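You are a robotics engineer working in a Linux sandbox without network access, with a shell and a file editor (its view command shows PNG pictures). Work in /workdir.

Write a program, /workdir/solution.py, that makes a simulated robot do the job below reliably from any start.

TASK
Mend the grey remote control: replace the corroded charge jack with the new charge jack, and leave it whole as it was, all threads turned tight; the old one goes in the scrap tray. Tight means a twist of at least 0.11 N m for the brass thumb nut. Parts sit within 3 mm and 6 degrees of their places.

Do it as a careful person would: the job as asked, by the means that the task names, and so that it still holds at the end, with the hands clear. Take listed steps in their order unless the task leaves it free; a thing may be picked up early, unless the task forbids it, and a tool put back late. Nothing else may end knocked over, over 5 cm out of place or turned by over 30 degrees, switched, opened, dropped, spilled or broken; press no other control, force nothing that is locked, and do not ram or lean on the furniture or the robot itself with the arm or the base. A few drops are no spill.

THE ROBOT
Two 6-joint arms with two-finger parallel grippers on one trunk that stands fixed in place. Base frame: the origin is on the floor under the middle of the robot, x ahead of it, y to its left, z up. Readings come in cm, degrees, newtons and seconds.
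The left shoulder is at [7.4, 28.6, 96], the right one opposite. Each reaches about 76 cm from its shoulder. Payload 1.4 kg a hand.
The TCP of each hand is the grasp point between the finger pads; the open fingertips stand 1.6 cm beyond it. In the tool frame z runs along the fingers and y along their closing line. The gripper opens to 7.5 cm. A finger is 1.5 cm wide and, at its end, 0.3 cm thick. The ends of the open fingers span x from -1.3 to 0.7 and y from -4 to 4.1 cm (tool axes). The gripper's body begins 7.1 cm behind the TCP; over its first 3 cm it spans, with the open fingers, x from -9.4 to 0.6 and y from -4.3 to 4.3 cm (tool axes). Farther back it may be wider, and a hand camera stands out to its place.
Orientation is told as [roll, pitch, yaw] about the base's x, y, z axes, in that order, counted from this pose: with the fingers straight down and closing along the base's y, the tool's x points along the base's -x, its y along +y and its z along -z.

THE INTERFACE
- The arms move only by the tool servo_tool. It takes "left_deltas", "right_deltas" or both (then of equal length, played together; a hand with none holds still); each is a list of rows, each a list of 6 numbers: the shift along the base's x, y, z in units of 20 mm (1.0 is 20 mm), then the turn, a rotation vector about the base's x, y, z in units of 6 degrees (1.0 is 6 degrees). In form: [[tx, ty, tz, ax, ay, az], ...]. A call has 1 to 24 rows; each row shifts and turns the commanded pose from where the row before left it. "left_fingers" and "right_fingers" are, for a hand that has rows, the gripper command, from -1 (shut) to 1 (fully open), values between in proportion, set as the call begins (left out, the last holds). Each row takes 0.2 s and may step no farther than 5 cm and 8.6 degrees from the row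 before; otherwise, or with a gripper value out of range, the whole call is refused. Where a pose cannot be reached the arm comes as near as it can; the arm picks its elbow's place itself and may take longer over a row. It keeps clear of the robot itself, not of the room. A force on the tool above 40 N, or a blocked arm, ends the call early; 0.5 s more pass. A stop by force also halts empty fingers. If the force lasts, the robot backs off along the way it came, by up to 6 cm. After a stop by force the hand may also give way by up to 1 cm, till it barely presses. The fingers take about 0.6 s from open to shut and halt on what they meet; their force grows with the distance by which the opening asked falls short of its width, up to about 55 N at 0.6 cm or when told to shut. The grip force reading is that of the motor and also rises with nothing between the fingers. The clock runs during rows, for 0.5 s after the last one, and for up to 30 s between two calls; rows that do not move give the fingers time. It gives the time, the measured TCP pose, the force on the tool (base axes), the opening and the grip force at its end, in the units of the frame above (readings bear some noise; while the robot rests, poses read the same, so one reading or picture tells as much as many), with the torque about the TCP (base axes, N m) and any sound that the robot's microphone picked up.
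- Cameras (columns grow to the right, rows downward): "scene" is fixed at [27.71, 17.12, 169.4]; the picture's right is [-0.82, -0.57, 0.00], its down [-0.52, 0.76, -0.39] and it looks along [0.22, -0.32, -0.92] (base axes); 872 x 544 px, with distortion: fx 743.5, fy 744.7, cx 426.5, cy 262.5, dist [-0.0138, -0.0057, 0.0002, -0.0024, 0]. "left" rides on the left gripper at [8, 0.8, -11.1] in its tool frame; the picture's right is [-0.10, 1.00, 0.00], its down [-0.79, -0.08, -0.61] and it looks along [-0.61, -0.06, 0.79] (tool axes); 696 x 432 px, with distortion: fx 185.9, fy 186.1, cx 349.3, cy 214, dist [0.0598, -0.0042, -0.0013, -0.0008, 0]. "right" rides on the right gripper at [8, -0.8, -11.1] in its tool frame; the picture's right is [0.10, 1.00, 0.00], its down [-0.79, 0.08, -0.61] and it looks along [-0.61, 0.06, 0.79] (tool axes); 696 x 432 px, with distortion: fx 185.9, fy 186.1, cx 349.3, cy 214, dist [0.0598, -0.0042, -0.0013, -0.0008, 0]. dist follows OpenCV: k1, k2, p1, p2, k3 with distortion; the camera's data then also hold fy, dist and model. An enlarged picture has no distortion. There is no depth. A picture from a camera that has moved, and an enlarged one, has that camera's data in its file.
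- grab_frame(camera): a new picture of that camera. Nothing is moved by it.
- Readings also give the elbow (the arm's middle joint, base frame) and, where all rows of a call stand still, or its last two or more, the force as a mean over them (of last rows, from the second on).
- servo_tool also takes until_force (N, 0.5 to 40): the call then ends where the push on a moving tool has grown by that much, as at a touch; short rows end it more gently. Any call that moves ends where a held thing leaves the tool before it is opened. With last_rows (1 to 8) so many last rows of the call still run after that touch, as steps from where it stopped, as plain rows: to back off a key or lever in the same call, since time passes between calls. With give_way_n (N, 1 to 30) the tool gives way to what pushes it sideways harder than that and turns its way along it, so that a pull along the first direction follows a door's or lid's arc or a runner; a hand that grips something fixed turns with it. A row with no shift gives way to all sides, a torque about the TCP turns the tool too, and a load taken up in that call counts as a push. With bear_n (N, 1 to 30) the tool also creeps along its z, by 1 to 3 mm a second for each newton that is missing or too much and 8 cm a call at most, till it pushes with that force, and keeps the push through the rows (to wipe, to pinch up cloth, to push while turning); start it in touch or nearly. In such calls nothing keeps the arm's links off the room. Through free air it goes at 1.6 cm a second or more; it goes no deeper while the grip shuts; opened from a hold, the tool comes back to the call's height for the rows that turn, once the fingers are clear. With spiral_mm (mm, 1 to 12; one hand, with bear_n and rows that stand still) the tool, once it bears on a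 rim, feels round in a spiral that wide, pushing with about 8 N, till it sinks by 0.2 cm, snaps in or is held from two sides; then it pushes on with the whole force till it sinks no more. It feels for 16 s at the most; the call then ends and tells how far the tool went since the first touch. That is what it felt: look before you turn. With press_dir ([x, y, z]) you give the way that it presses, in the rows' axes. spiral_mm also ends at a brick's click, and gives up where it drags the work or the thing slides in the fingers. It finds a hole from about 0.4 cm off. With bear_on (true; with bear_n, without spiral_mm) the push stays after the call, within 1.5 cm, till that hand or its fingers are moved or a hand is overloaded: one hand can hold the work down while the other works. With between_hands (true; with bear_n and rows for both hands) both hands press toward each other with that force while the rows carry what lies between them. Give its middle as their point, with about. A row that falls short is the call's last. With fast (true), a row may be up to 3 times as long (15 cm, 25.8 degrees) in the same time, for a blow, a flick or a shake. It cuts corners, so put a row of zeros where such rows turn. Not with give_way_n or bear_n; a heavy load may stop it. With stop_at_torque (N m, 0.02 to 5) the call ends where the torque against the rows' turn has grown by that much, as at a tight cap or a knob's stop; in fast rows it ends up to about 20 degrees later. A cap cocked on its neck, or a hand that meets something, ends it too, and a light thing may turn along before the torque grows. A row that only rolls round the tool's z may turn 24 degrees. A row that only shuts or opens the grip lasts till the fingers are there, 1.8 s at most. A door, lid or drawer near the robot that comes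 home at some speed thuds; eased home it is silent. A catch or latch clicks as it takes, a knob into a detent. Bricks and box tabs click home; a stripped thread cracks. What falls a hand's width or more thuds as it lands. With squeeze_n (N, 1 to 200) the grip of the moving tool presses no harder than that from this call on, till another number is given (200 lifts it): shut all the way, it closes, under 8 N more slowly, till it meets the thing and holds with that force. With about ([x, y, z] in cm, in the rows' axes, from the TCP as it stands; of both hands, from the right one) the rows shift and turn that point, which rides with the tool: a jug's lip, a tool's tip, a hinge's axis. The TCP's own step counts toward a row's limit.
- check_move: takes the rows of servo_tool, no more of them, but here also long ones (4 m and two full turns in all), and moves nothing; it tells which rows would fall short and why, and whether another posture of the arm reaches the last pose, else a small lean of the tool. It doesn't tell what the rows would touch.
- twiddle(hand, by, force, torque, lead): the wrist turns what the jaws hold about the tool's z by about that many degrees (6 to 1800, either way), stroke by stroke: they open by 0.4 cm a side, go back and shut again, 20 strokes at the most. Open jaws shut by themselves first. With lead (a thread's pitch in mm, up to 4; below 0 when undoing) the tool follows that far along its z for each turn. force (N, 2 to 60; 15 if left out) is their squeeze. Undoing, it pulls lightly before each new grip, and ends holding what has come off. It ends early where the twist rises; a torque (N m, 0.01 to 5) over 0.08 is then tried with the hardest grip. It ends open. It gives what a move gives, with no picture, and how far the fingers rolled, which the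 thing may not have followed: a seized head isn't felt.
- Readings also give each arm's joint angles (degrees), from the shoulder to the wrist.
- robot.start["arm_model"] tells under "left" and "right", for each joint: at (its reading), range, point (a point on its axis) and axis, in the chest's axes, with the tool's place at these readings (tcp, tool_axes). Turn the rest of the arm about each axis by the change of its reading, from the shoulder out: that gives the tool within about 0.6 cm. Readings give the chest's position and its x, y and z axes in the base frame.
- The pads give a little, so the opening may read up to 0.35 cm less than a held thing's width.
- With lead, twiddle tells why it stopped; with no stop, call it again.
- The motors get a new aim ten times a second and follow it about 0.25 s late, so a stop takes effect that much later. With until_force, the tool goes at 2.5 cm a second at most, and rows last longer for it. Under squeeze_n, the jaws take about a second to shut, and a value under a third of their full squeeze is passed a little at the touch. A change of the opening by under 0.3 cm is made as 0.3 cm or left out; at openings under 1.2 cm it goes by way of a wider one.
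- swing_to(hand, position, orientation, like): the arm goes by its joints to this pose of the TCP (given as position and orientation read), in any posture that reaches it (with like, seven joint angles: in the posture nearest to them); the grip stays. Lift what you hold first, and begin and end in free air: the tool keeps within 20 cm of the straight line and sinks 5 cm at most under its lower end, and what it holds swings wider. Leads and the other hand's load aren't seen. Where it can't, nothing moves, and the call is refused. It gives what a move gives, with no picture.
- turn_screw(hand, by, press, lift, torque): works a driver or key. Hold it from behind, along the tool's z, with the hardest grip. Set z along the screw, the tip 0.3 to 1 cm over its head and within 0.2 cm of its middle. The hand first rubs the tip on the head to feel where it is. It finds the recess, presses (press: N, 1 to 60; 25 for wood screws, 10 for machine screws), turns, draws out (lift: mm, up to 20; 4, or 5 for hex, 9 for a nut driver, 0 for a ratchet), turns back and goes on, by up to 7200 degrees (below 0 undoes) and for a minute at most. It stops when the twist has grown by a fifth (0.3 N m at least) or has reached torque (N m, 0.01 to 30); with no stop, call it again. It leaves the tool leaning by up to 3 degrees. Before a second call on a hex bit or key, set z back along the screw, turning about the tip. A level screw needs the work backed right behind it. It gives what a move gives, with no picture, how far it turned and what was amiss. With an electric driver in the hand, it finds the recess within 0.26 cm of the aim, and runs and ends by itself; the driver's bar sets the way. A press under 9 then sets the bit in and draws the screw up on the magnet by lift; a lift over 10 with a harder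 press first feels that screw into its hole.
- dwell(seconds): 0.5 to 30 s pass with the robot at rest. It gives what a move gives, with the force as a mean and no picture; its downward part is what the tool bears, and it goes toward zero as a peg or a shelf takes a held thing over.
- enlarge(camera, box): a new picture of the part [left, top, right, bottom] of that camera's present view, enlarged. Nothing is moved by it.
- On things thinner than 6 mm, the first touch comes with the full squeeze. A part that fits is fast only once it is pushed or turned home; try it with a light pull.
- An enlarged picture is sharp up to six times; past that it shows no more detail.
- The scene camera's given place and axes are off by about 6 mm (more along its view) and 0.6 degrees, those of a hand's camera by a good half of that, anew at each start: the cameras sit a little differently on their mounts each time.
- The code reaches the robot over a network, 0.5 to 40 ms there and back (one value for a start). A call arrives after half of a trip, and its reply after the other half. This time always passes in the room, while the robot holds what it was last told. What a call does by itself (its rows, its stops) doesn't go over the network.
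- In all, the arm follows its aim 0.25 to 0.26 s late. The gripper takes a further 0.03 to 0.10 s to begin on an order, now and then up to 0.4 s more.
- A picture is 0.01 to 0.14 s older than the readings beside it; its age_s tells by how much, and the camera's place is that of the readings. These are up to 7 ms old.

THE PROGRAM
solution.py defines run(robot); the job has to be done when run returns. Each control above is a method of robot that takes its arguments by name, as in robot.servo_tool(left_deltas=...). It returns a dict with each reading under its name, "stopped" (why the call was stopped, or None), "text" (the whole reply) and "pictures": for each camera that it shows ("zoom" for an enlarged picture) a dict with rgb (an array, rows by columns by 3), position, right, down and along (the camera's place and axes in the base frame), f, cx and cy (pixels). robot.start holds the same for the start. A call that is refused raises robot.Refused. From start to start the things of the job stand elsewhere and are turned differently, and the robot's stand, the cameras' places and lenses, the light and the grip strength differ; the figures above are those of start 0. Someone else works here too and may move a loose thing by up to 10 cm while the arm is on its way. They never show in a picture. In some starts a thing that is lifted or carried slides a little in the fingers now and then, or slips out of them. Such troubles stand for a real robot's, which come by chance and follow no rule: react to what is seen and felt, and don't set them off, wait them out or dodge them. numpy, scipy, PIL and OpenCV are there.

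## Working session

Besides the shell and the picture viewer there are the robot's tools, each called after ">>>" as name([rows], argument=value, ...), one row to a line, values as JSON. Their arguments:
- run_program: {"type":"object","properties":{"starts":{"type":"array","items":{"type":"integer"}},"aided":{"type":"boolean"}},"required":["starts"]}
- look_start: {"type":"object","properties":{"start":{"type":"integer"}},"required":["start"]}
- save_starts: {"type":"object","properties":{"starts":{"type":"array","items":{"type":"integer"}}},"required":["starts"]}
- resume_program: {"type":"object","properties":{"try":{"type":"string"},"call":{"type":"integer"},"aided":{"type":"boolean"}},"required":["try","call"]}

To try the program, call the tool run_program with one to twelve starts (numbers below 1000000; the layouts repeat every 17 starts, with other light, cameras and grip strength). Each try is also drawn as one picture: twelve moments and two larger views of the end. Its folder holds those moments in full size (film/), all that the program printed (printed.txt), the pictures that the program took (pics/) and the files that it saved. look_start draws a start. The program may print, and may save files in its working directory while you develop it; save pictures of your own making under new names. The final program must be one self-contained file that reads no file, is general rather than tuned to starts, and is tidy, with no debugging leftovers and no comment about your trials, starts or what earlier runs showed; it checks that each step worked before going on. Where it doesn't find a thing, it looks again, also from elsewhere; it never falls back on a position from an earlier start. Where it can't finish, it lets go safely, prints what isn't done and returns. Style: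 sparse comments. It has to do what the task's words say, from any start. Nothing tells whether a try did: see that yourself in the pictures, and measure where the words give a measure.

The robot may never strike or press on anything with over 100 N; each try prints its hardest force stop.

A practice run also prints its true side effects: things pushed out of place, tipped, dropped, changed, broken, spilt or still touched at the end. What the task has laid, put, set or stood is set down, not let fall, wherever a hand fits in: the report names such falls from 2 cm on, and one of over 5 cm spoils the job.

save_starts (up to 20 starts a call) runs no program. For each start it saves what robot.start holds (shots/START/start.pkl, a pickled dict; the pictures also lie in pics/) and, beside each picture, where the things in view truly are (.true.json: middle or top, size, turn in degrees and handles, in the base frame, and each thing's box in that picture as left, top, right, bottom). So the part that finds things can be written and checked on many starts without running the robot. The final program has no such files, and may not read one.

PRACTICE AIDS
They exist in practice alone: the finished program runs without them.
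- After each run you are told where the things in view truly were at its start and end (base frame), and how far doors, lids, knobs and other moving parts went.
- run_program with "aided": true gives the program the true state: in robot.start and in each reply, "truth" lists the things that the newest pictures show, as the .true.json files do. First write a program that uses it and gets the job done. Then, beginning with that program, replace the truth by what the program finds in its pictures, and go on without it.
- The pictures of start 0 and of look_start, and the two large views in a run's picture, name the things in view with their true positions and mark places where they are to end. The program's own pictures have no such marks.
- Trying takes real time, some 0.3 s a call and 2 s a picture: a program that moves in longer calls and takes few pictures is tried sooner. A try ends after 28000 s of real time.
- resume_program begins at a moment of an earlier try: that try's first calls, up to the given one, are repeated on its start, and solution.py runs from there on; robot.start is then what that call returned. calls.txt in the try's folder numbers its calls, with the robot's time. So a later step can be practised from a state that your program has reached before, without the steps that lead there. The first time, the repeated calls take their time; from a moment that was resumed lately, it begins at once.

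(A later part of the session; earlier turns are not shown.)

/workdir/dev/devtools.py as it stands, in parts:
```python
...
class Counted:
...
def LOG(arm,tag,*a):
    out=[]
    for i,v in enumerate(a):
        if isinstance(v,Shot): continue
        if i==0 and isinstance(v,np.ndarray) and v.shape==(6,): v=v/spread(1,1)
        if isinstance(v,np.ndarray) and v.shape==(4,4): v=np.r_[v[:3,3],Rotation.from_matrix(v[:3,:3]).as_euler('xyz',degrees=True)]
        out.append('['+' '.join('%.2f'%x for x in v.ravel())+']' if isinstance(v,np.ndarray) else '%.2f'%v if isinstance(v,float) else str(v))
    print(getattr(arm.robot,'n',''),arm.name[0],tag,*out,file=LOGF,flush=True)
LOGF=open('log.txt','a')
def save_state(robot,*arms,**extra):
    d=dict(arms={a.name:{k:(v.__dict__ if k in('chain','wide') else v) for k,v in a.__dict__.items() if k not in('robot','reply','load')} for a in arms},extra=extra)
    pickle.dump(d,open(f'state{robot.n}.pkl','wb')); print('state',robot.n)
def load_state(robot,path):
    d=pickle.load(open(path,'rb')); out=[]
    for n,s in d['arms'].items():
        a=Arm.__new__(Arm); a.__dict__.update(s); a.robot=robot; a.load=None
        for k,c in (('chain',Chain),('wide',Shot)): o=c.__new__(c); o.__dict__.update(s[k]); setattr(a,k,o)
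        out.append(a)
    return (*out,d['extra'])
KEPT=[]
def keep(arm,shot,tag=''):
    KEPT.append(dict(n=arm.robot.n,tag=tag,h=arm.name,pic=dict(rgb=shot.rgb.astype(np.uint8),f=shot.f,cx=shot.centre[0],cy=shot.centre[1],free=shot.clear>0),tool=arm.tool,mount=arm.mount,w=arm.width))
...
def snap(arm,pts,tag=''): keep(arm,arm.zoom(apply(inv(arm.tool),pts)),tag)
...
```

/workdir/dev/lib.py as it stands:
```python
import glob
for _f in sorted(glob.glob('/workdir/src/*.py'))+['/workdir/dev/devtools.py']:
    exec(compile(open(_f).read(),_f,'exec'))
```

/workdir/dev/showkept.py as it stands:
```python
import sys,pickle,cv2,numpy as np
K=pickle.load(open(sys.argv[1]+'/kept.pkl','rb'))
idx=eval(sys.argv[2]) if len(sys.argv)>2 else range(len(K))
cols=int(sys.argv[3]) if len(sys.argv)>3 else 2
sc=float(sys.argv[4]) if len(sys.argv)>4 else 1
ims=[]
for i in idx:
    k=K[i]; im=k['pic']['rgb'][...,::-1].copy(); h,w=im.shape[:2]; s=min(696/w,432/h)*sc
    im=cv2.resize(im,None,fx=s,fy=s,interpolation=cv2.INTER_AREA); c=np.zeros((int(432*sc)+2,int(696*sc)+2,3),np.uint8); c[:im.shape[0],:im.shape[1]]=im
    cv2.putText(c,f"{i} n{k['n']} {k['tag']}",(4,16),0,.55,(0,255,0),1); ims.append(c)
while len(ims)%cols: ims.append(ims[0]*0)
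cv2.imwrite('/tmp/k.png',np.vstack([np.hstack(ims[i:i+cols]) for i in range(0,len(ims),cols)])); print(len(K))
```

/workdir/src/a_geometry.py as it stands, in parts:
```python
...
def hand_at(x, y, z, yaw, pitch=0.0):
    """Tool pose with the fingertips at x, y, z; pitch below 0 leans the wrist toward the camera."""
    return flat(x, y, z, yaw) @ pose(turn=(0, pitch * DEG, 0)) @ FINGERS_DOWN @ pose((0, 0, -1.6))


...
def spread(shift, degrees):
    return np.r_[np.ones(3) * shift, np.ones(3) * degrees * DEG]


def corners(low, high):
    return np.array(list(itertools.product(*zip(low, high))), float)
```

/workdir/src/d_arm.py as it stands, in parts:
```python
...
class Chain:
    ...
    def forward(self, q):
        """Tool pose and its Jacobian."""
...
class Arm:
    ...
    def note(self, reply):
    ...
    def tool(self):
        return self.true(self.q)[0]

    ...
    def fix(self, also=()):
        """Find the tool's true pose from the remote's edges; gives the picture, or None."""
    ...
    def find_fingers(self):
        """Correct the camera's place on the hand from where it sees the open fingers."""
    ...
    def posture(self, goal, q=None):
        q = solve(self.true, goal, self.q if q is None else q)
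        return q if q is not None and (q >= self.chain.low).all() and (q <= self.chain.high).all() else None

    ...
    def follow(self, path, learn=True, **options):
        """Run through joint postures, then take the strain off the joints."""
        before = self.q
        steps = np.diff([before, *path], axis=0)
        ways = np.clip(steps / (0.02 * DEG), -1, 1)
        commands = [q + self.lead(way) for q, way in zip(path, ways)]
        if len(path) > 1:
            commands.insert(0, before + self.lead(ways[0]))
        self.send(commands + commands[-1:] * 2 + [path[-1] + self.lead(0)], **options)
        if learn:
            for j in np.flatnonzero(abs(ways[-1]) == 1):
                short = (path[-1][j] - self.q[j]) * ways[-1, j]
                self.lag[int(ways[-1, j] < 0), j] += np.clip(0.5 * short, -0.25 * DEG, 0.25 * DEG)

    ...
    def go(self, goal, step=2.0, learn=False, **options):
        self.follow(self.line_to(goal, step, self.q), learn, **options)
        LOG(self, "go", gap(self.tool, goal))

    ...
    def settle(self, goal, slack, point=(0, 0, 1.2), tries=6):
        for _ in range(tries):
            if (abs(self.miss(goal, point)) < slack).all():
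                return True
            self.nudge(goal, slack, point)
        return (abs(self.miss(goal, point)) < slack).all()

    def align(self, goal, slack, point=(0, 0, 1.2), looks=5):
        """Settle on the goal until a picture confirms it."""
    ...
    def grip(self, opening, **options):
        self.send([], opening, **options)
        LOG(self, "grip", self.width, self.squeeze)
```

View /tmp/k.png

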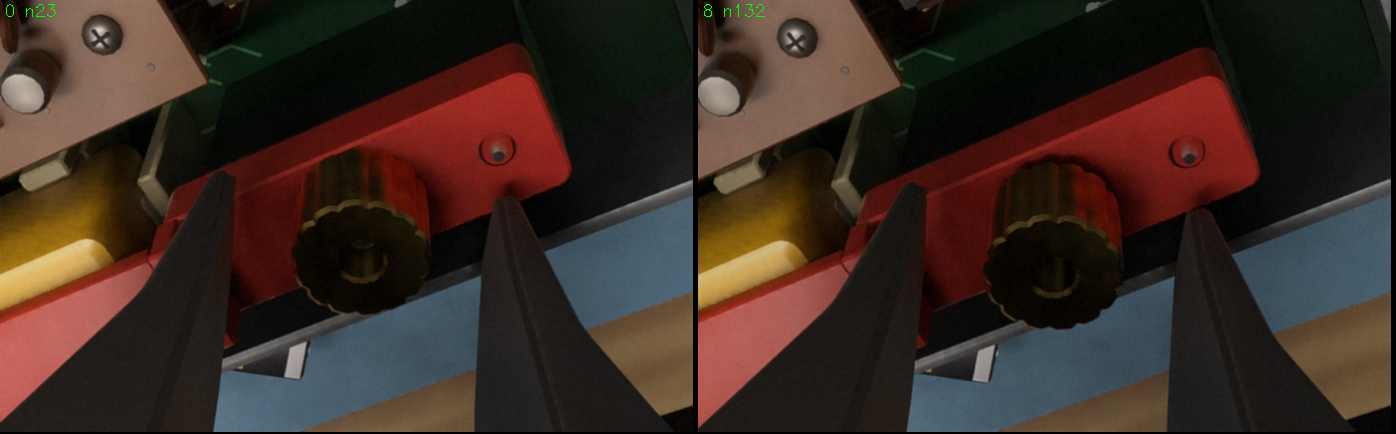

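```bash
cd /workdir && cat > solution.py <<'E'
import sys; sys.path.insert(0,'/workdir/dev')
from lib import *
def arc(R,a,b,z0,z1,**o):
    n=int(abs(b-a)/7)+1; q=R.q; path=[]
    for i in range(1,n+1):
        q=R.posture(hand_at(0,0,z0+(z1-z0)*i/n,a+(b-a)*i/n),q); path.append(q)
    R.follow(path,False,**o)
def run(robot):
    robot=Counted(robot,138)
    L,R,_=load_state(robot,'/workdir/runs/012_start2/state138.pkl')
    a,b=-30,150; z=8.0
    for i in range(14):
        R.grip(0,squeeze_n=30)
        LOG(R,'held',R.tool@FINGERS_DOWN,R.force,R.torque)
        arc(R,a,b,z,z+.04); z+=.04
        R.fix(); z0=R.tool[2,3]
        LOG(R,'turned',R.tool@FINGERS_DOWN,R.force,R.torque,R.width)
        print(i,robot.truth['brass thumb nut'])
        R.go(hand_at(0,0,z+.5,b),.2); R.fix()
        LOG(R,'pulled',R.tool@FINGERS_DOWN,R.force,R.torque,R.width)
        print(i,R.tool[2,3]-z0,robot.truth['brass thumb nut']['centre'],robot.truth['grey remote control'])
        if R.tool[2,3]-z0>.3: break
        R.go(hand_at(0,0,z,b),.2)
        R.grip(3.4)
        R.go(hand_at(0,0,z+1,b))
        arc(R,b,a,z+1,z+1)
        R.go(hand_at(0,0,z,a),.5); R.fix()
        R.settle(hand_at(0,0,z,a),spread(np.array([.1,.1,.15]),1.5))
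        save_state(robot,L,R)
    R.go(hand_at(0,0,z+2,b),.5);R.fix(); snap(R,corners((-2,-2,7),(2,2,11)))
    print(i,R.tool[2,3]-z0,robot.truth['brass thumb nut'],robot.truth['grey remote control'])
    save_state(robot,L,R)
E
```

```text
(no output)
```

>>> resume_program(try="012_start2", call=138, aided=true)

```text
start 2: the program ran to its end; ended at 315 s after 50 calls; force stops 0; side effects: mend nut is still touched; picture: runs/013_start2/film.png
truly, at the start (base frame, cm): yellow battery pack middle [36.9, 3.0, 81.5], turned -90.0 degrees; red pack clamp middle [36.9, -3.3, 82.4], turned -90.0 degrees; new charge jack middle [31.3, -0.1, 75.9], turned 54.0 degrees; brass thumb nut middle [36.9, -5.4, 83.2], turned -90.0 degrees; scrap tray top [47.0, 18.3, 75.6], turned -90.0 degrees; grey remote control middle [42.9, -1.2, 79.4], turned -90.0 degrees; scrap tray middle [47.0, 18.3, 76.1], turned -90.0 degrees; repair board middle [42.5, -3.2, 76.2], turned -90.0 degrees; orange t-shirt middle [60.8, -47.6, 77.7], its own corners (two of the hem, then the upper outer ends) [[62.8, -53.1, 74.3], [59.1, -47.7, 74.1], [62.5, -38.3, 74.1], [65.7, -45.5, 74.1]], the middle of its top edge [62.5, -43.7, 79.3], 17% lying open; blue lead middle [57.6, -64.5, 74.3]
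truly, at the end (base frame, cm): yellow battery pack middle [36.9, 2.9, 81.5], turned -90.0 degrees; red pack clamp middle [36.9, -3.3, 82.4], turned -90.0 degrees; new charge jack middle [31.3, -0.1, 75.9], turned 54.0 degrees; brass thumb nut middle [36.7, -5.7, 85.6], turned -53.0 degrees; scrap tray top [47.0, 18.3, 75.6], turned -90.0 degrees; grey remote control middle [42.9, -1.2, 79.4], turned -90.0 degrees; repair board middle [42.5, -3.2, 76.2], turned -90.0 degrees; scrap tray middle [47.0, 18.3, 76.1], turned -90.0 degrees; repair leaflet middle [75.2, -3.9, 87.3], turned -106.0 degrees; red tape gun middle [62.3, 35.9, 76.9], turned 2.0 degrees; brown carton right bottom flap middle [50.2, 54.5, 74.4], turned to -0.0 degrees (shut 90.0, open 0.0); brown carton back bottom flap middle [49.8, 57.5, 75.1], turned to 0.0 degrees (shut 90.0, open 0.0)
truly, parts that move: brown carton right bottom flap turns from 90 (shut) to 0 (open) degrees: -0 at the start, -0 to -0 on the way, -0 at the end; brown carton back bottom flap turns from 90 (shut) to 0 (open) degrees: 0 at the start, 0 to 0 on the way, 0 at the end
0 {'name': 'brass thumb nut', 'centre': [36.9, -5.4, 83.6], 'size': [1.8, 1.8, 1.4], 'yaw': 125.0, 'tilt': 0, 'foot_top_z': [82.9, 84.3]}
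0 0.0005288640190528326 [36.9, -5.4, 83.6] {'name': 'grey remote control', 'centre': [42.9, -1.2, 79.4], 'size': [19.0, 17.4, 7.8], 'yaw': -90.0, 'tilt': 0, 'foot_top_z': [75.5, 83.3]}
state 151
1 {'name': 'brass thumb nut', 'centre': [36.9, -5.4, 83.6], 'size': [1.8, 1.8, 1.4], 'yaw': -54.0, 'tilt': 0, 'foot_top_z': [82.9, 84.3]}
1 0.002966304728534652 [36.9, -5.4, 83.6] {'name': 'grey remote control', 'centre': [42.9, -1.2, 79.4], 'size': [19.0, 17.4, 7.8], 'yaw': -90.0, 'tilt': 0, 'foot_top_z': [75.5, 83.3]}
state 166
2 {'name': 'brass thumb nut', 'centre': [36.9, -5.5, 83.6], 'size': [1.8, 1.8, 1.4], 'yaw': 125.0, 'tilt': 0, 'foot_top_z': [82.9, 84.3]}
2 -0.0009482021322693157 [36.9, -5.5, 83.6] {'name': 'grey remote control', 'centre': [42.9, -1.2, 79.4], 'size': [19.0, 17.4, 7.8], 'yaw': -90.0, 'tilt': 0, 'foot_top_z': [75.5, 83.3]}
state 179
3 {'name': 'brass thumb nut', 'centre': [36.9, -5.4, 83.7], 'size': [1.8, 1.8, 1.4], 'yaw': -54.0, 'tilt': 0, 'foot_top_z': [83.0, 84.4]}
3 0.31579293054974045 [36.8, -5.6, 84.0] {'name': 'grey remote control', 'centre': [42.9, -1.2, 79.4], 'size': [19.0, 17.4, 7.8], 'yaw': -90.0, 'tilt': 0, 'foot_top_z': [75.5, 83.3]}
3 1.943229335100611 {'name': 'brass thumb nut', 'centre': [36.7, -5.7, 85.6], 'size': [1.8, 1.8, 1.4], 'yaw': -53.0, 'tilt': 1, 'foot_top_z': [84.9, 86.3]} {'name': 'grey remote control', 'centre': [42.9, -1.2, 79.4], 'size': [19.0, 17.4, 7.8], 'yaw': -90.0, 'tilt': 0, 'foot_top_z': [75.5, 83.3]}
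state 188
```

```bash
cd /workdir && grep -E "pulled|turned" runs/013_start2/log.txt | cut -c1-170 ; python dev/showkept.py runs/013_start2 "[0]" 1 1.5
```

```text
142 r turned [-0.05 0.01 9.53 -0.26 0.23 149.38] [-1.00 -1.40 -0.40] [0.04 -0.03 0.00] 1.63
144 r pulled [-0.05 0.01 9.53 -0.14 0.05 150.19] [-1.10 -0.80 -3.00] [-0.13 -0.07 -0.05] 1.63
155 r turned [-0.09 0.03 9.58 -0.21 -0.06 149.33] [1.30 0.90 0.50] [0.06 -0.05 -0.03] 1.59
157 r pulled [-0.09 0.03 9.58 -0.08 -0.09 149.98] [-0.50 -0.60 -2.50] [0.02 0.00 -0.04] 1.59
170 r turned [-0.02 0.00 9.60 0.19 0.00 149.17] [1.30 0.40 1.70] [0.12 -0.07 -0.04] 1.63
172 r pulled [-0.02 0.00 9.59 0.32 -0.16 150.16] [1.30 1.50 -2.60] [0.03 -0.09 -0.01] 1.59
183 r turned [0.09 -0.04 9.61 -0.29 -0.19 149.63] [0.30 0.00 -0.20] [0.05 0.00 -0.01] 1.63
185 r pulled [-0.00 -0.16 9.93 0.09 -0.15 150.29] [-2.10 -1.90 -1.50] [0.03 -0.02 0.03] 1.63
1
```

View /tmp/k.png

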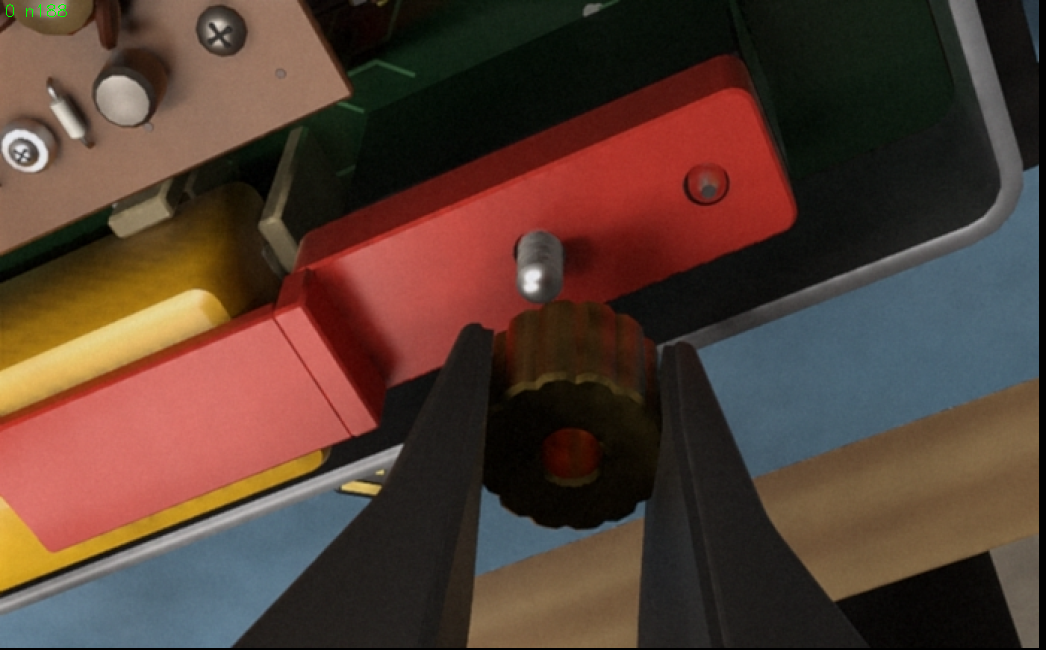

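```bash
cd /workdir
cat > solution.py <<'E'
import sys; sys.path.insert(0,'/workdir/dev')
from lib import *
def T(robot,n):
    t=robot.truth[n]; print(robot.n,n,t['centre'],t['yaw'],t['tilt'],t['size'])
def run(robot):
    robot=Counted(robot,188)
    L,R,_=load_state(robot,'/workdir/runs/013_start2/state188.pkl')
    sl=spread(np.array([.1,.1,.15]),1.5)
    R.go(hand_at(-4,-10,11,90)); R.go(hand_at(-4,-10,2,90)); R.fix(); T(robot,'brass thumb nut')
    R.go(hand_at(-4,-10,0.15,90),.3); R.fix(); T(robot,'brass thumb nut'); R.grip(3.4); snap(R,corners((-6,-12,0),(-2,-8,2)),'nut')
    R.go(hand_at(-4,-10,11,90)); R.go(hand_at(0,.8,10,90),opening=3.0); R.fix(); snap(R,corners((-2,-3,7),(2,8,8)),'clamp')
    R.settle(hand_at(0,.8,10,90),sl); R.go(hand_at(0,.8,6.5,90),.5); R.align(hand_at(0,.8,6.5,90),sl)
    R.grip(0,squeeze_n=40); R.fix(); snap(R,corners((-2,-3,7),(2,8,8)),'clamp held'); save_state(robot,L,R)
    for z in (7.0,7.6,8.5,10):
        R.go(hand_at(0,.8,z,90),.2); R.fix(); LOG(R,'up',R.tool@FINGERS_DOWN,R.force,R.width); T(robot,'red pack clamp')
    snap(R,corners((-2,-3,7),(2,8,11)),'clamp up')
    if R.tool[2,3]<11: return
    R.go(hand_at(2,-16,11,90)); R.go(hand_at(2,-16,2,90)); R.fix(); R.go(hand_at(2,-16,0.1,90),.3); R.fix(); R.grip(3.4); snap(R,corners((0,-20,0),(4,-9,2)),'clamp down'); T(robot,'red pack clamp')
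    R.go(hand_at(2,-16,11,90)); R.go(hand_at(0,0,10,90)); R.fix(); snap(R,corners((-2,-3,5),(2,4,9)),'stud')
    R.go(hand_at(0,7.2,10,90,-10),opening=4.0); R.fix(); snap(R,corners((-3,2,5),(3,14,8)),'batt'); save_state(robot,L,R)
E
```

```text
(no output)
```

>>> resume_program(try="013_start2", call=188, aided=true)

```text
start 2: the program ran to its end; ended at 365 s after 45 calls; force stops 0; side effects: none; picture: runs/014_start2/film.png
truly, at the start (base frame, cm): yellow battery pack middle [36.9, 3.0, 81.5], turned -90.0 degrees; red pack clamp middle [36.9, -3.3, 82.4], turned -90.0 degrees; new charge jack middle [31.3, -0.1, 75.9], turned 54.0 degrees; brass thumb nut middle [36.9, -5.4, 83.2], turned -90.0 degrees; scrap tray top [47.0, 18.3, 75.6], turned -90.0 degrees; grey remote control middle [42.9, -1.2, 79.4], turned -90.0 degrees; scrap tray middle [47.0, 18.3, 76.1], turned -90.0 degrees; repair board middle [42.5, -3.2, 76.2], turned -90.0 degrees; orange t-shirt middle [60.8, -47.6, 77.7], its own corners (two of the hem, then the upper outer ends) [[62.8, -53.1, 74.3], [59.1, -47.7, 74.1], [62.5, -38.3, 74.1], [65.7, -45.5, 74.1]], the middle of its top edge [62.5, -43.7, 79.3], 17% lying open; blue lead middle [57.6, -64.5, 74.3]
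truly, at the end (base frame, cm): yellow battery pack middle [36.9, 2.9, 81.5], turned -90.0 degrees; red pack clamp middle [38.4, -20.3, 76.1], turned -90.0 degrees; new charge jack middle [31.3, -0.1, 75.9], turned 54.0 degrees; brass thumb nut middle [32.7, -15.6, 75.9], turned -113.0 degrees; scrap tray top [47.0, 18.3, 75.6], turned -90.0 degrees; grey remote control middle [42.9, -1.2, 79.4], turned -90.0 degrees; repair board middle [42.5, -3.2, 76.2], turned -90.0 degrees; scrap tray middle [47.0, 18.3, 76.1], turned -90.0 degrees; repair leaflet middle [75.2, -3.9, 87.3], turned -106.0 degrees; red tape gun middle [62.3, 35.9, 76.9], turned 2.0 degrees; brown carton right bottom flap middle [50.2, 54.5, 74.4], turned to -0.0 degrees (shut 90.0, open 0.0); brown carton back bottom flap middle [49.8, 57.5, 75.1], turned to 0.0 degrees (shut 90.0, open 0.0)
truly, parts that move: brown carton right bottom flap turns from 90 (shut) to 0 (open) degrees: -0 at the start, -0 to -0 on the way, -0 at the end; brown carton back bottom flap turns from 90 (shut) to 0 (open) degrees: 0 at the start, 0 to 0 on the way, 0 at the end
192 brass thumb nut [32.7, -15.5, 77.5] -113.0 1 [1.8, 1.8, 1.4]
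195 brass thumb nut [32.7, -15.6, 76.8] -113.0 1 [1.8, 1.8, 1.4]
state 208
210 red pack clamp [36.9, -3.4, 82.6] -90.0 0 [9.8, 1.8, 1.8]
212 red pack clamp [36.8, -3.4, 83.1] -90.0 1 [9.8, 1.8, 1.8]
214 red pack clamp [36.8, -3.4, 84.0] -90.0 1 [9.8, 1.8, 1.8]
216 red pack clamp [36.5, -3.7, 85.7] -90.0 2 [9.8, 1.8, 1.8]
226 red pack clamp [38.4, -20.3, 76.1] -90.0 0 [9.8, 1.8, 1.8]
state 233
```

```bash
cd /workdir && cut -c1-130 runs/014_start2/log.txt ; python dev/showkept.py runs/014_start2 "[0,2,3,4,5,6]" 2 1
```

```text
189 r go [-0.06 0.10 0.00 -0.17 0.08 -0.11]
190 r go [0.22 0.19 0.31 0.41 -0.73 0.00]
191 r fix [0.00 0.00 0.00 0.00 0.00 0.00] 0.00 0
192 r fix [0.00 0.00 -1.20 0.00 0.00 -12.00] 0.00 0
193 r go [0.08 0.25 -0.84 0.51 -0.53 0.11]
194 r fix [0.00 0.00 0.00 0.00 0.00 0.00] 0.00 0
195 r fix [0.00 0.00 -1.20 0.00 0.00 -12.00] 0.00 0
196 r grip 3.40 0.00
198 r go [-0.07 0.11 -0.14 -0.18 0.28 0.20]
199 r go [0.13 0.16 0.32 0.33 -0.43 0.11]
200 r fix [0.00 0.13 0.01 -0.10 -0.07 0.14] 0.83 275
202 r nudge [-0.02 -0.03 -0.07 -0.39 -0.20 -0.25] [0.00 -0.50 0.00 0.00 -0.38 -0.14] [-0.02 -0.55 -0.07 -0.00 -0.49 -0.24]
203 r go [0.11 0.06 0.10 -0.30 -0.11 0.16]
204 r nudge [-0.06 -0.04 0.12 -0.59 0.20 -0.05] [0.00 0.00 0.00 -0.23 0.14 -0.15] [-0.06 -0.01 0.03 -0.43 0.01 -0.26]
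205 r fix [-0.02 -0.01 0.04 0.10 -0.13 -0.02] 0.75 195
206 r grip 1.70 37.30
207 r fix [0.02 -0.01 0.01 0.00 0.03 0.03] 0.78 243
209 r go [0.08 0.03 0.31 -0.30 -0.01 0.05]
210 r fix [-0.04 0.07 -0.04 -0.12 0.10 -0.07] 0.79 247
210 r up [-0.00 0.73 8.25 -0.11 -0.40 89.88] [-0.90 0.70 -0.80] 1.70
211 r go [0.07 0.14 0.46 -0.00 -0.09 0.03]
212 r fix [0.08 -0.01 -0.02 -0.03 0.11 0.04] 0.81 266
212 r up [-0.07 0.74 8.72 0.06 -0.11 90.01] [-1.20 -0.40 -1.90] 1.70
213 r go [0.11 0.07 0.48 -0.21 0.14 -0.01]
214 r fix [-0.00 0.02 -0.01 -0.01 0.00 0.01] 0.82 286
214 r up [-0.09 0.73 9.61 -0.15 -0.22 90.02] [-0.90 0.70 -0.50] 1.70
215 r go [0.32 0.32 0.33 0.47 -0.67 -0.01]
216 r fix [-0.04 -0.07 0.03 0.05 -0.08 0.02] 0.85 313
216 r up [-0.39 0.44 11.30 0.71 0.54 90.03] [-0.50 -0.40 -0.70] 1.70
218 r go [0.06 0.24 -0.05 0.05 0.14 0.15]
219 r go [0.36 0.25 0.36 0.31 -0.66 0.35]
220 r fix [0.00 0.00 0.00 0.00 0.00 0.00] 0.00 0
221 r fix [0.00 0.00 -1.20 0.00 0.00 -12.00] 0.00 0
222 r go [0.40 0.24 0.12 0.53 -0.87 -0.25]
223 r fix [0.00 0.00 0.00 0.00 0.00 0.00] 0.00 0
224 r fix [0.00 0.00 -1.20 0.00 0.00 -12.00] 0.00 0
225 r grip 3.40 0.00
227 r go [0.18 0.27 0.02 0.04 -0.06 0.24]
228 r go [0.38 0.34 0.35 0.18 -0.49 0.06]
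229 r fix [-0.01 0.02 -0.01 0.02 -0.04 -0.08] 0.81 249
231 r go [0.14 0.35 0.26 0.46 -0.41 -0.12]
232 r fix [-0.16 0.10 0.02 -0.08 -0.15 0.16] 0.89 299
7
```

View /tmp/k.png

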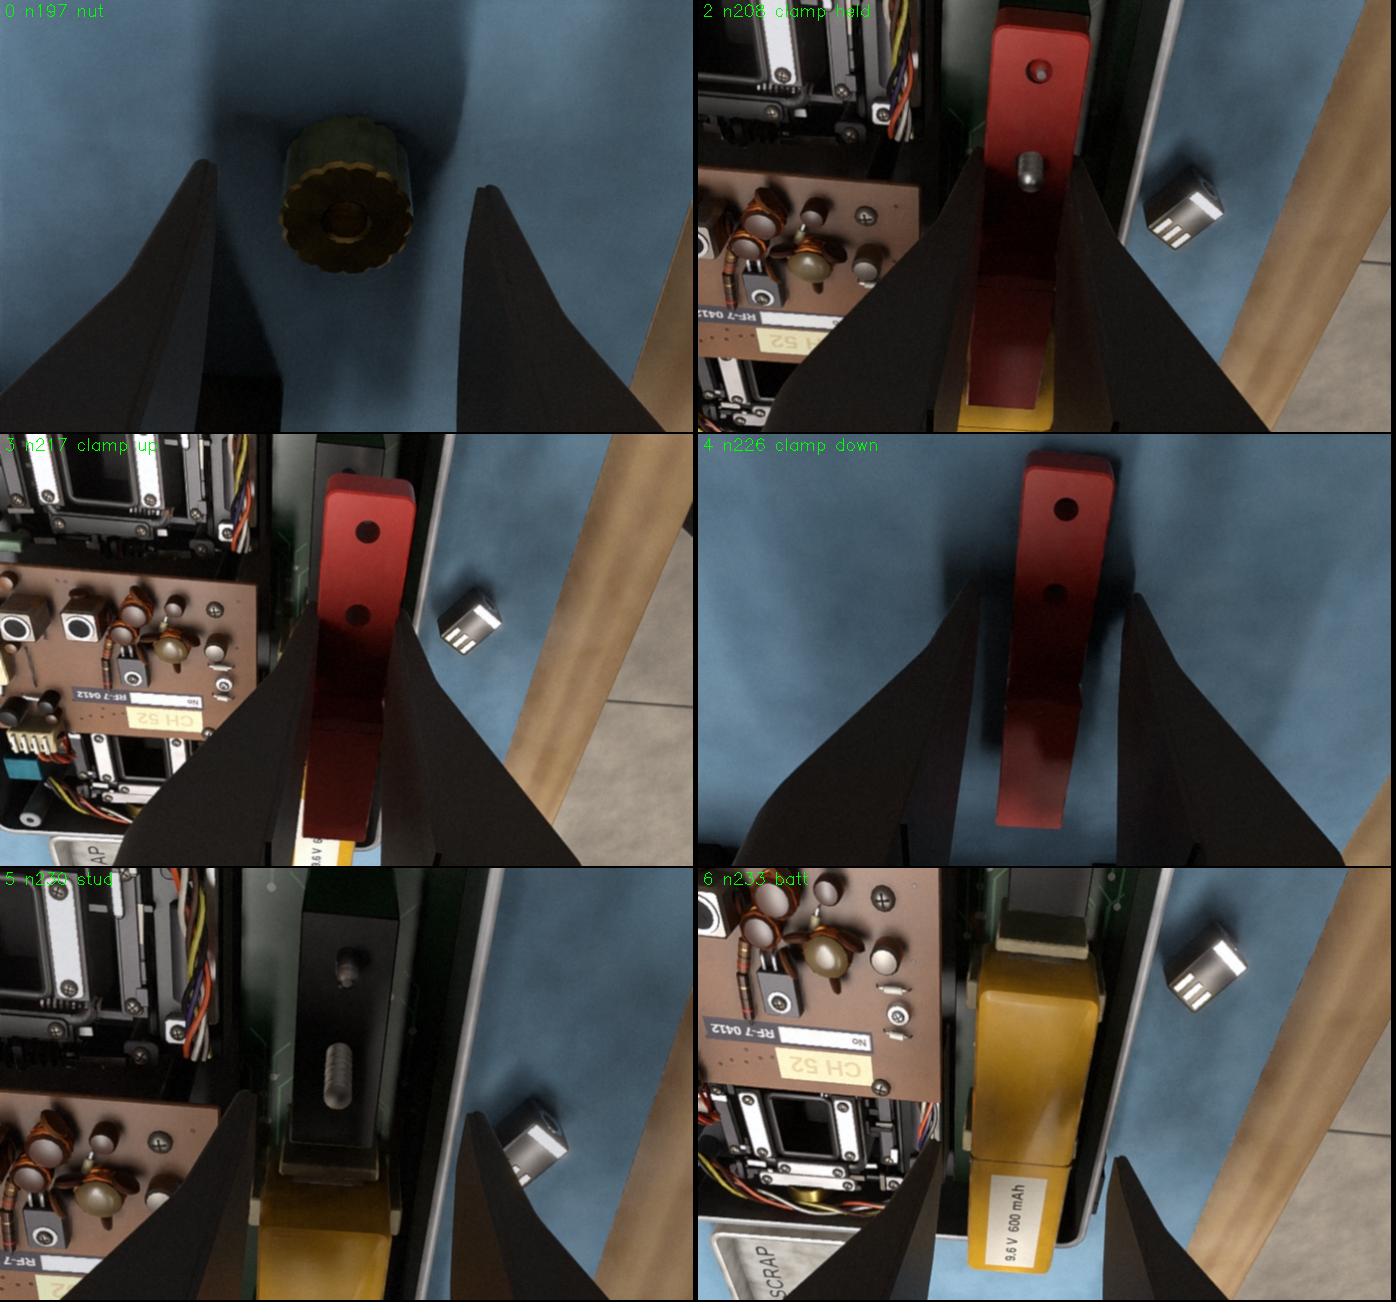

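```bash
cd /workdir && python - <<'E'
s=open('src/d_arm.py').read()
s=s.replace('''        if learn:
            for j in np.flatnonzero''','''        LOG(self, "DATA", before, path, commands[-1], ways[-1], learn)
        if learn:
            for j in np.flatnonzero''')
open('src/d_arm.py','w').write(s)
s=open('dev/devtools.py').read()
s=s.replace('''    out=[]
    for i,v''','''    out=[]
    if tag=='DATA':
        T,J=arm.chain.forward(arm.q)
        pickle.dump(dict(n=getattr(arm.robot,'n',0),h=arm.name,a=a,q=arm.q,T=T,J=J,w=arm.width,sq=arm.squeeze,F=arm.force,M=arm.torque),DATAF); DATAF.flush(); return
    for i,v''')
s=s.replace("LOGF=open('log.txt','a')","LOGF=open('log.txt','a'); DATAF=open('data.pkl','ab')")
open('dev/devtools.py','w').write(s)
E
cat > solution.py <<'E'
import sys; sys.path.insert(0,'/workdir/dev')
from lib import *
def T(robot,n):
    t=robot.truth[n]; print(robot.n,n,t['centre'],t['yaw'],t['tilt'],t['size'])
def run(robot):
    robot=Counted(robot,233)
    L,R,_=load_state(robot,'/workdir/runs/014_start2/state233.pkl')
    R.lag=L.lag.copy()
    sl=spread(np.array([.1,.15,.15]),1.5)
    B='yellow battery pack'
    R.go(hand_at(0,8,8.5,90,-10)); R.settle(hand_at(0,8,8.5,90,-10),sl); R.go(hand_at(0,8,6.3,90,-10),.5); R.align(hand_at(0,8,6.3,90,-10),sl)
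    R.grip(0,squeeze_n=40); R.fix(); snap(R,corners((-3,2,5),(3,14,8)),'batt held'); save_state(robot,L,R)
    for z in (6.9,7.5,8.5,10.5):
        R.go(hand_at(0,8,z,90,-10),.3); R.fix(); LOG(R,'up',R.tool@FINGERS_DOWN,R.force,R.width); T(robot,B); T(robot,'grey remote control')
    snap(R,corners((-3,2,5),(3,14,12)),'batt up')
    if R.tool[2,3]<11: return
    R.go(hand_at(7,-18,11,90)); R.go(hand_at(7,-18,3,90)); R.go(hand_at(7,-18,1.4,90),.3); R.grip(4.4); snap(R,corners((4,-24,0),(10,-12,3)),'batt down'); T(robot,B)
    R.go(hand_at(7,-18,11,90),opening=7.5); save_state(robot,L,R)
    for p in ((0,10,10,90,-10),(1,9,10,140,-10),(0,5,10,40,0)):
        R.go(hand_at(*p)); R.fix(); snap(R,corners((-2.5,2,4),(2.5,14,6)),'bay'); snap(R,corners((-1.5,11,3),(1.5,13.5,5)),'jack')
    R.go(hand_at(5,-20,14,90))
    L.go(hand_at(-1,22,12,-90)); L.find_fingers(); L.go(hand_at(0,8,16,-90)); L.fix()
    for p in ((0,12,10,-90,0),(0,3,10,-90,0),(0,10,10,-30,0),(2,10,10,-150,0),(0,1,10,-150,0)):
        L.go(hand_at(*p)); L.fix(); snap(L,corners((-2.5,2,4),(2.5,14,6)),'bay'); snap(L,corners((-1.5,11,3),(1.5,13.5,5)) if p[1]>2 else corners((-1,-3,6),(1,1,9)),'jack')
    L.go(hand_at(0,12,10,-90)); L.fix()
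    save_state(robot,L,R); print(robot.truth.keys())
E
```

```text
(no output)
```

>>> resume_program(try="014_start2", call=233, aided=true)

```text
start 2: the program ran to its end; ended at 443 s after 80 calls; force stops 0; side effects: mend case was pushed out of place; picture: runs/015_start2/film.png
truly, at the start (base frame, cm): yellow battery pack middle [36.9, 3.0, 81.5], turned -90.0 degrees; red pack clamp middle [36.9, -3.3, 82.4], turned -90.0 degrees; new charge jack middle [31.3, -0.1, 75.9], turned 54.0 degrees; brass thumb nut middle [36.9, -5.4, 83.2], turned -90.0 degrees; scrap tray top [47.0, 18.3, 75.6], turned -90.0 degrees; grey remote control middle [42.9, -1.2, 79.4], turned -90.0 degrees; scrap tray middle [47.0, 18.3, 76.1], turned -90.0 degrees; repair board middle [42.5, -3.2, 76.2], turned -90.0 degrees; orange t-shirt middle [60.8, -47.6, 77.7], its own corners (two of the hem, then the upper outer ends) [[62.8, -53.1, 74.3], [59.1, -47.7, 74.1], [62.5, -38.3, 74.1], [65.7, -45.5, 74.1]], the middle of its top edge [62.5, -43.7, 79.3], 17% lying open; blue lead middle [57.6, -64.5, 74.3]
truly, at the end (base frame, cm): yellow battery pack middle [33.2, -17.8, 81.0], turned -69.0 degrees; red pack clamp middle [35.1, -23.9, 81.0], turned -64.0 degrees; new charge jack middle [31.3, -0.1, 75.9], turned 54.0 degrees; brass thumb nut middle [32.8, -15.6, 75.9], turned -113.0 degrees; corroded charge jack middle [32.1, -13.7, 79.2], turned -69.0 degrees; scrap tray top [47.0, 18.3, 75.6], turned -90.0 degrees; grey remote control middle [40.5, -19.2, 79.6], turned -69.0 degrees; repair board middle [42.5, -3.2, 76.2], turned -90.0 degrees; scrap tray middle [47.0, 18.3, 76.1], turned -90.0 degrees; orange t-shirt middle [60.8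, -47.6, 77.7], its own corners (two of the hem, then the upper outer ends) [[62.8, -53.1, 74.3], [59.1, -47.7, 74.1], [62.5, -38.3, 74.1], [65.7, -45.5, 74.1]], the middle of its top edge [62.5, -43.7, 79.3], 17% lying open; repair leaflet middle [75.2, -3.9, 87.3], turned -106.0 degrees; red tape gun middle [62.3, 35.9, 76.9], turned 2.0 degrees
truly, parts that move: brown carton right bottom flap turns from 90 (shut) to 0 (open) degrees: -0 at the start, -0 to -0 on the way, -0 at the end; brown carton back bottom flap turns from 90 (shut) to 0 (open) degrees: 0 at the start, 0 to 0 on the way, 0 at the end
state 245
248 yellow battery pack [36.9, -14.5, 81.9] -90.0 4 [10.0, 2.8, 2.8]
248 grey remote control [42.9, -18.5, 79.5] -90.0 4 [19.0, 17.4, 7.8]
251 yellow battery pack [36.9, -14.5, 81.9] -90.0 4 [10.0, 2.8, 2.8]
251 grey remote control [42.9, -18.5, 79.5] -90.0 4 [19.0, 17.4, 7.8]
254 yellow battery pack [36.9, -14.5, 81.9] -90.0 4 [10.0, 2.8, 2.8]
254 grey remote control [42.9, -18.5, 79.5] -90.0 4 [19.0, 17.4, 7.8]
257 yellow battery pack [36.9, -14.5, 81.9] -90.0 4 [10.0, 2.8, 2.8]
257 grey remote control [42.9, -18.5, 79.5] -90.0 4 [19.0, 17.4, 7.8]
263 yellow battery pack [36.9, -14.5, 81.8] -90.0 4 [10.0, 2.8, 2.8]
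state 264
state 313
dict_keys(['yellow battery pack', 'red pack clamp', 'new charge jack', 'brass thumb nut', 'repair board', 'grey remote control', 'scrap tray', 'repair leaflet', 'red tape gun', 'brown carton right bottom flap', 'brown carton back bottom flap', 'orange t-shirt', 'blue lead', 'blue plug', 'corroded charge jack'])
```

```bash
cd /workdir && cut -c1-130 runs/015_start2/log.txt | head -30
```

```text
234 r go [0.31 0.41 0.41 0.47 -0.51 -0.30]
235 r nudge [-0.13 -0.10 0.03 -1.10 0.62 -0.14] [0.00 -0.55 0.00 -0.92 -0.10 0.33] [-0.06 -0.62 0.21 -1.53 -0.24 0.14]
236 r nudge [0.15 0.21 0.39 -0.52 0.02 -0.14] [0.00 0.00 0.00 0.39 0.00 0.19] [-0.03 0.08 0.68 0.09 -0.05 -0.03]
237 r nudge [0.00 -0.03 -0.00 -1.20 0.63 -0.14] [0.00 -0.50 0.00 -0.30 0.00 0.25] [0.07 -0.56 0.09 -0.45 -0.02 0.07]
238 r go [0.31 0.22 0.02 -0.05 -0.40 0.20]
239 r nudge [0.08 -0.00 0.13 -0.62 0.21 -0.00] [0.00 0.00 0.00 -0.79 0.23 -0.22] [0.01 -0.05 0.36 -1.12 0.03 -0.20]
240 r fix [0.06 0.31 1.16 -0.32 0.21 -0.13] 0.11 31
241 r fix [-1.60 1.18 -3.70 -0.55 -7.98 -6.68] 0.17 42
242 r grip 0.00 21.60
243 r fix [0.09 0.31 0.03 0.01 0.02 -0.01] 0.08 22
244 r fix [-1.23 1.26 -4.27 -2.05 -10.25 -6.64] 0.14 44
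246 r go [0.39 0.42 0.52 0.55 -0.52 -0.00]
247 r fix [-0.02 0.30 0.07 0.03 0.00 -0.06] 0.06 18
248 r fix [-0.59 -0.27 -2.07 -4.42 -4.38 -10.24] 0.14 52
248 r up [-0.39 7.30 7.96 0.53 -9.45 89.91] [0.70 1.30 -1.20] 0.00
249 r go [0.38 0.34 0.49 0.46 -0.32 -0.07]
250 r fix [-0.00 0.39 -0.20 0.04 -0.00 -0.07] 0.08 23
251 r fix [-0.87 0.07 -1.67 1.00 -4.92 -9.01] 0.10 37
251 r up [-0.38 7.38 8.59 0.32 -9.54 90.01] [0.50 0.10 -0.90] 0.00
252 r go [0.40 0.50 0.77 0.65 -0.62 0.08]
253 r fix [-0.37 0.41 0.06 0.03 -0.01 -0.10] 0.08 25
254 r fix [-0.72 -0.06 -2.19 -0.26 -3.36 -11.49] 0.11 39
254 r up [-0.40 7.23 9.31 0.63 -9.35 89.81] [-0.70 0.50 -1.80] 0.00
255 r go [0.32 0.38 0.31 0.46 -0.42 0.01]
256 r fix [-0.44 0.40 -0.52 0.07 -0.31 -0.12] 0.08 25
257 r fix [-0.94 -0.27 -3.36 -2.80 -3.99 -9.65] 0.10 37
257 r up [-0.32 7.34 11.76 0.42 -9.54 89.91] [-1.00 -0.30 -0.80] 0.00
259 r go [0.21 0.17 -0.05 -0.16 -0.05 0.24]
260 r go [0.60 0.69 -2.03 1.23 -0.49 0.29]
261 r go [0.54 0.64 -3.43 1.33 -0.39 0.19]
```

View /workdir/runs/015_start2/film.png

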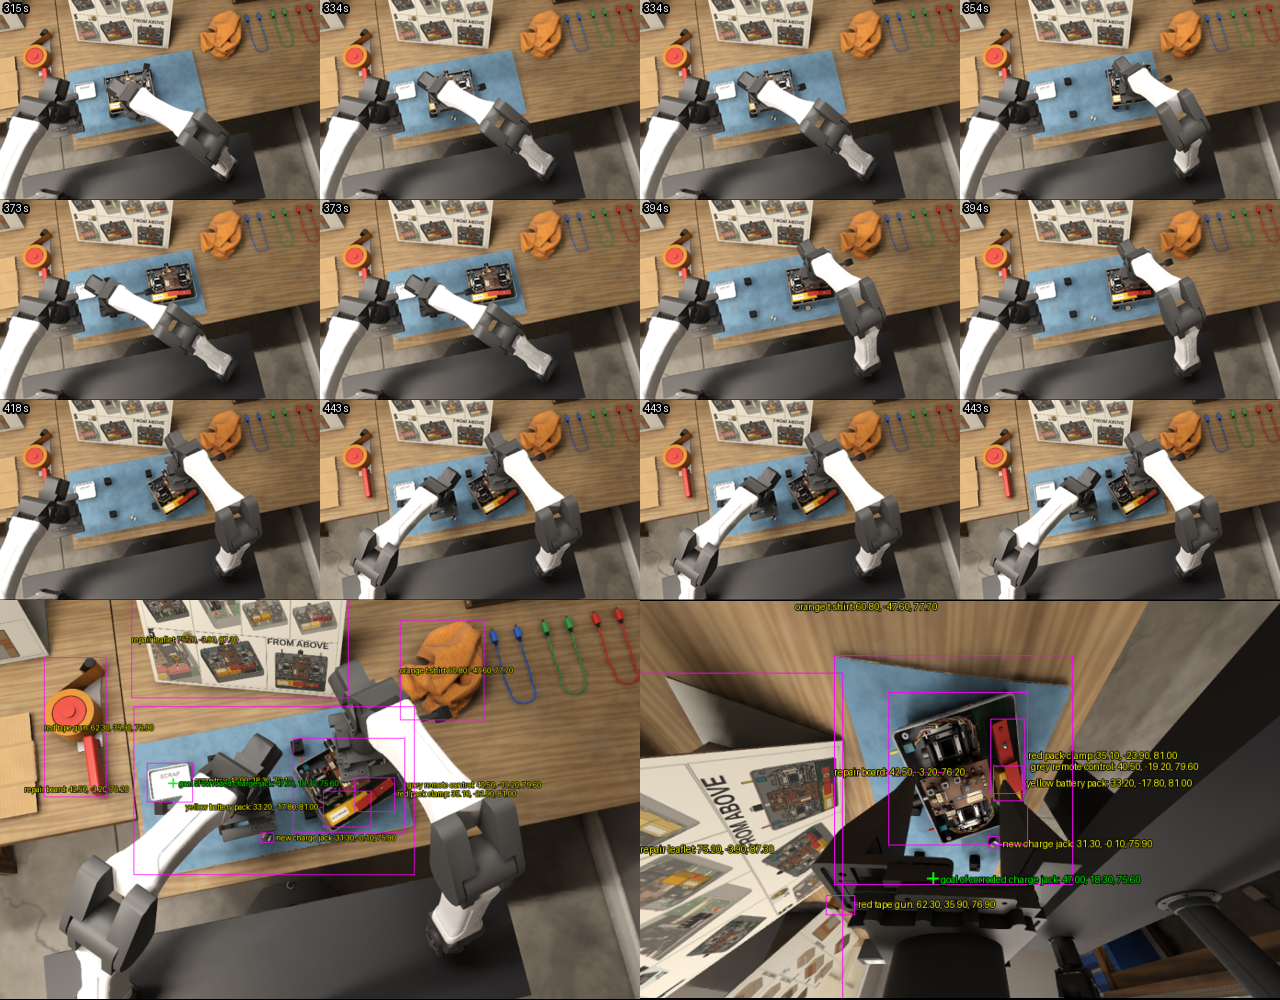

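```bash
cd /workdir && ls runs/015_start2/film runs/015_start2/pics | head -30; sed -n '205,222p' runs/015_start2/calls.txt; sed -n '205,222p' runs/014_start2/calls.txt
```

```text
runs/015_start2/film:
00_315s.png
01_334s.png
02_334s.png
03_354s.png
04_373s.png
05_373s.png
06_394s.png
07_394s.png
08_418s.png
09_443s.png
10_443s.png
11_443s.png

runs/015_start2/pics:
272_zoom.json
272_zoom.png
280_zoom.json
280_zoom.png
281_zoom.json
281_zoom.png
283_zoom.json
283_zoom.png
284_zoom.json
284_zoom.png
285_zoom.json
285_zoom.png
287_zoom.json
287_zoom.png
288_zoom.json
205 335.5 s enlarge
206 337.2 s servo_tool
207 337.2 s enlarge
208 337.3 s enlarge
209 339.3 s servo_tool
210 339.3 s enlarge
211 341.7 s servo_tool
212 341.8 s enlarge
213 344.6 s servo_tool
214 344.6 s enlarge
215 348.0 s servo_tool
216 348.0 s enlarge
217 348.1 s enlarge
218 351.4 s servo_tool
219 353.7 s servo_tool
220 353.7 s enlarge
221 353.8 s enlarge
222 356.4 s servo_tool
205 335.3 s enlarge
206 336.5 s servo_tool
207 336.5 s enlarge
208 336.6 s enlarge
209 338.6 s servo_tool
210 338.6 s enlarge
211 341.0 s servo_tool
212 341.0 s enlarge
213 343.8 s servo_tool
214 343.9 s enlarge
215 347.3 s servo_tool
216 347.3 s enlarge
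217 347.4 s enlarge
218 350.6 s servo_tool
219 353.0 s servo_tool
220 353.0 s enlarge
221 353.1 s enlarge
222 355.6 s servo_tool
```

```bash
cd /workdir
python - <<'E'
s=open('dev/devtools.py').read()
s=s.replace('''        out.append(a)
    return (*out''','''        out.append(a)
    r=robot.dwell(seconds=0.5)
    for a in out: a.note(r)
    return (*out''')
open('dev/devtools.py','w').write(s)
E
cat > solution.py <<'E'
import sys; sys.path.insert(0,'/workdir/dev')
from lib import *
def T(robot,n):
    t=robot.truth[n]; print(robot.n,n,t['centre'],t['yaw'],t['tilt'])
def run(robot):
    robot=Counted(robot,188)
    L,R,_=load_state(robot,'/workdir/runs/013_start2/state188.pkl')
    sl=spread(np.array([.1,.1,.12]),1.5)
    R.go(hand_at(-4,-17,11,90)); R.go(hand_at(-4,-17,2,90))
    R.go(hand_at(-4,-17,0.2,90),.3); R.grip(3.4); snap(R,corners((-6,-19,0),(-2,-15,2)),'nut')
    R.go(hand_at(-4,-17,11,90)); R.go(hand_at(0,.8,10,90),opening=3.0); R.fix(); snap(R,corners((-2,-3,7),(2,8,8)),'clamp')
    R.settle(hand_at(0,.8,10,90),sl); R.go(hand_at(0,.8,6.9,90),.5); R.align(hand_at(0,.8,6.7,90),sl)
    R.grip(0,squeeze_n=40); R.fix(); snap(R,corners((-2,-3,7),(2,8,8)),'clamp held'); save_state(robot,L,R)
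    for z in (7.6,8.7,10):
        R.go(hand_at(0,.8,z,90),.3); R.fix(); LOG(R,'up',R.tool@FINGERS_DOWN,R.force,R.width); T(robot,'red pack clamp')
    snap(R,corners((-2,-3,7),(2,8,11)),'clamp up')
    if R.tool[2,3]<10.5: return
    R.go(hand_at(2,-18,11,90)); R.go(hand_at(2,-18,2,90)); R.go(hand_at(2,-18,0.3,90),.3); R.grip(3.4); snap(R,corners((0,-22,0),(4,-11,2)),'clamp down'); T(robot,'red pack clamp')
    R.go(hand_at(2,-18,11,90)); R.go(hand_at(0,0,10,90)); R.fix(); snap(R,corners((-2,-3,5),(2,4,9)),'stud')
    R.go(hand_at(0,8,10,90,-10),opening=4.0); R.fix(); snap(R,corners((-3,2,5),(3,14,8)),'batt'); save_state(robot,L,R)
    sl=spread(np.array([.1,.15,.15]),1.5)
    B='yellow battery pack'
    R.go(hand_at(0,8,8.5,90,-10)); R.settle(hand_at(0,8,8.5,90,-10),sl); R.go(hand_at(0,8,6.5,90,-10),.5); R.align(hand_at(0,8,6.4,90,-10),sl)
    R.grip(0,squeeze_n=40); R.fix(); snap(R,corners((-3,2,5),(3,14,8)),'batt held'); save_state(robot,L,R)
    for z in (7.3,8.5,10.5):
        R.go(hand_at(0,8,z,90,-10),.3); R.fix(); LOG(R,'up',R.tool@FINGERS_DOWN,R.force,R.width); T(robot,B); T(robot,'grey remote control')
    snap(R,corners((-3,2,5),(3,14,12)),'batt up')
    if R.tool[2,3]<11: return
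    R.go(hand_at(8,-18,11,90)); R.go(hand_at(8,-18,3,90)); R.go(hand_at(8,-18,1.4,90),.3); R.grip(4.4); snap(R,corners((5,-24,0),(11,-12,3)),'batt down'); T(robot,B)
    R.go(hand_at(8,-18,11,90),opening=7.5); save_state(robot,L,R)
    for p in ((0,10,10,90,-10),(1,9,10,140,-10),(0,5,10,40,0)):
        R.go(hand_at(*p)); R.fix(); snap(R,corners((-2.5,2,4),(2.5,14,6)),'bay'); snap(R,corners((-1.5,11,3),(1.5,13.5,5)),'jack')
    R.go(hand_at(5,-20,14,90))
    L.go(hand_at(-1,22,12,-90)); L.find_fingers(); L.go(hand_at(0,8,16,-90)); L.fix()
    for p in ((0,12,10,-90,0),(0,3,10,-90,0),(0,10,10,-30,0),(2,10,10,-150,0),(0,1,10,-150,0)):
        L.go(hand_at(*p)); L.fix(); snap(L,corners((-2.5,2,4),(2.5,14,6)),'bay'); snap(L,corners((-1.5,11,3),(1.5,13.5,5)) if p[1]>2 else corners((-1,-3,6),(1,1,9)),'jack')
    L.go(hand_at(0,12,10,-90)); L.fix()
    save_state(robot,L,R)
E
```

```text
(no output)
```

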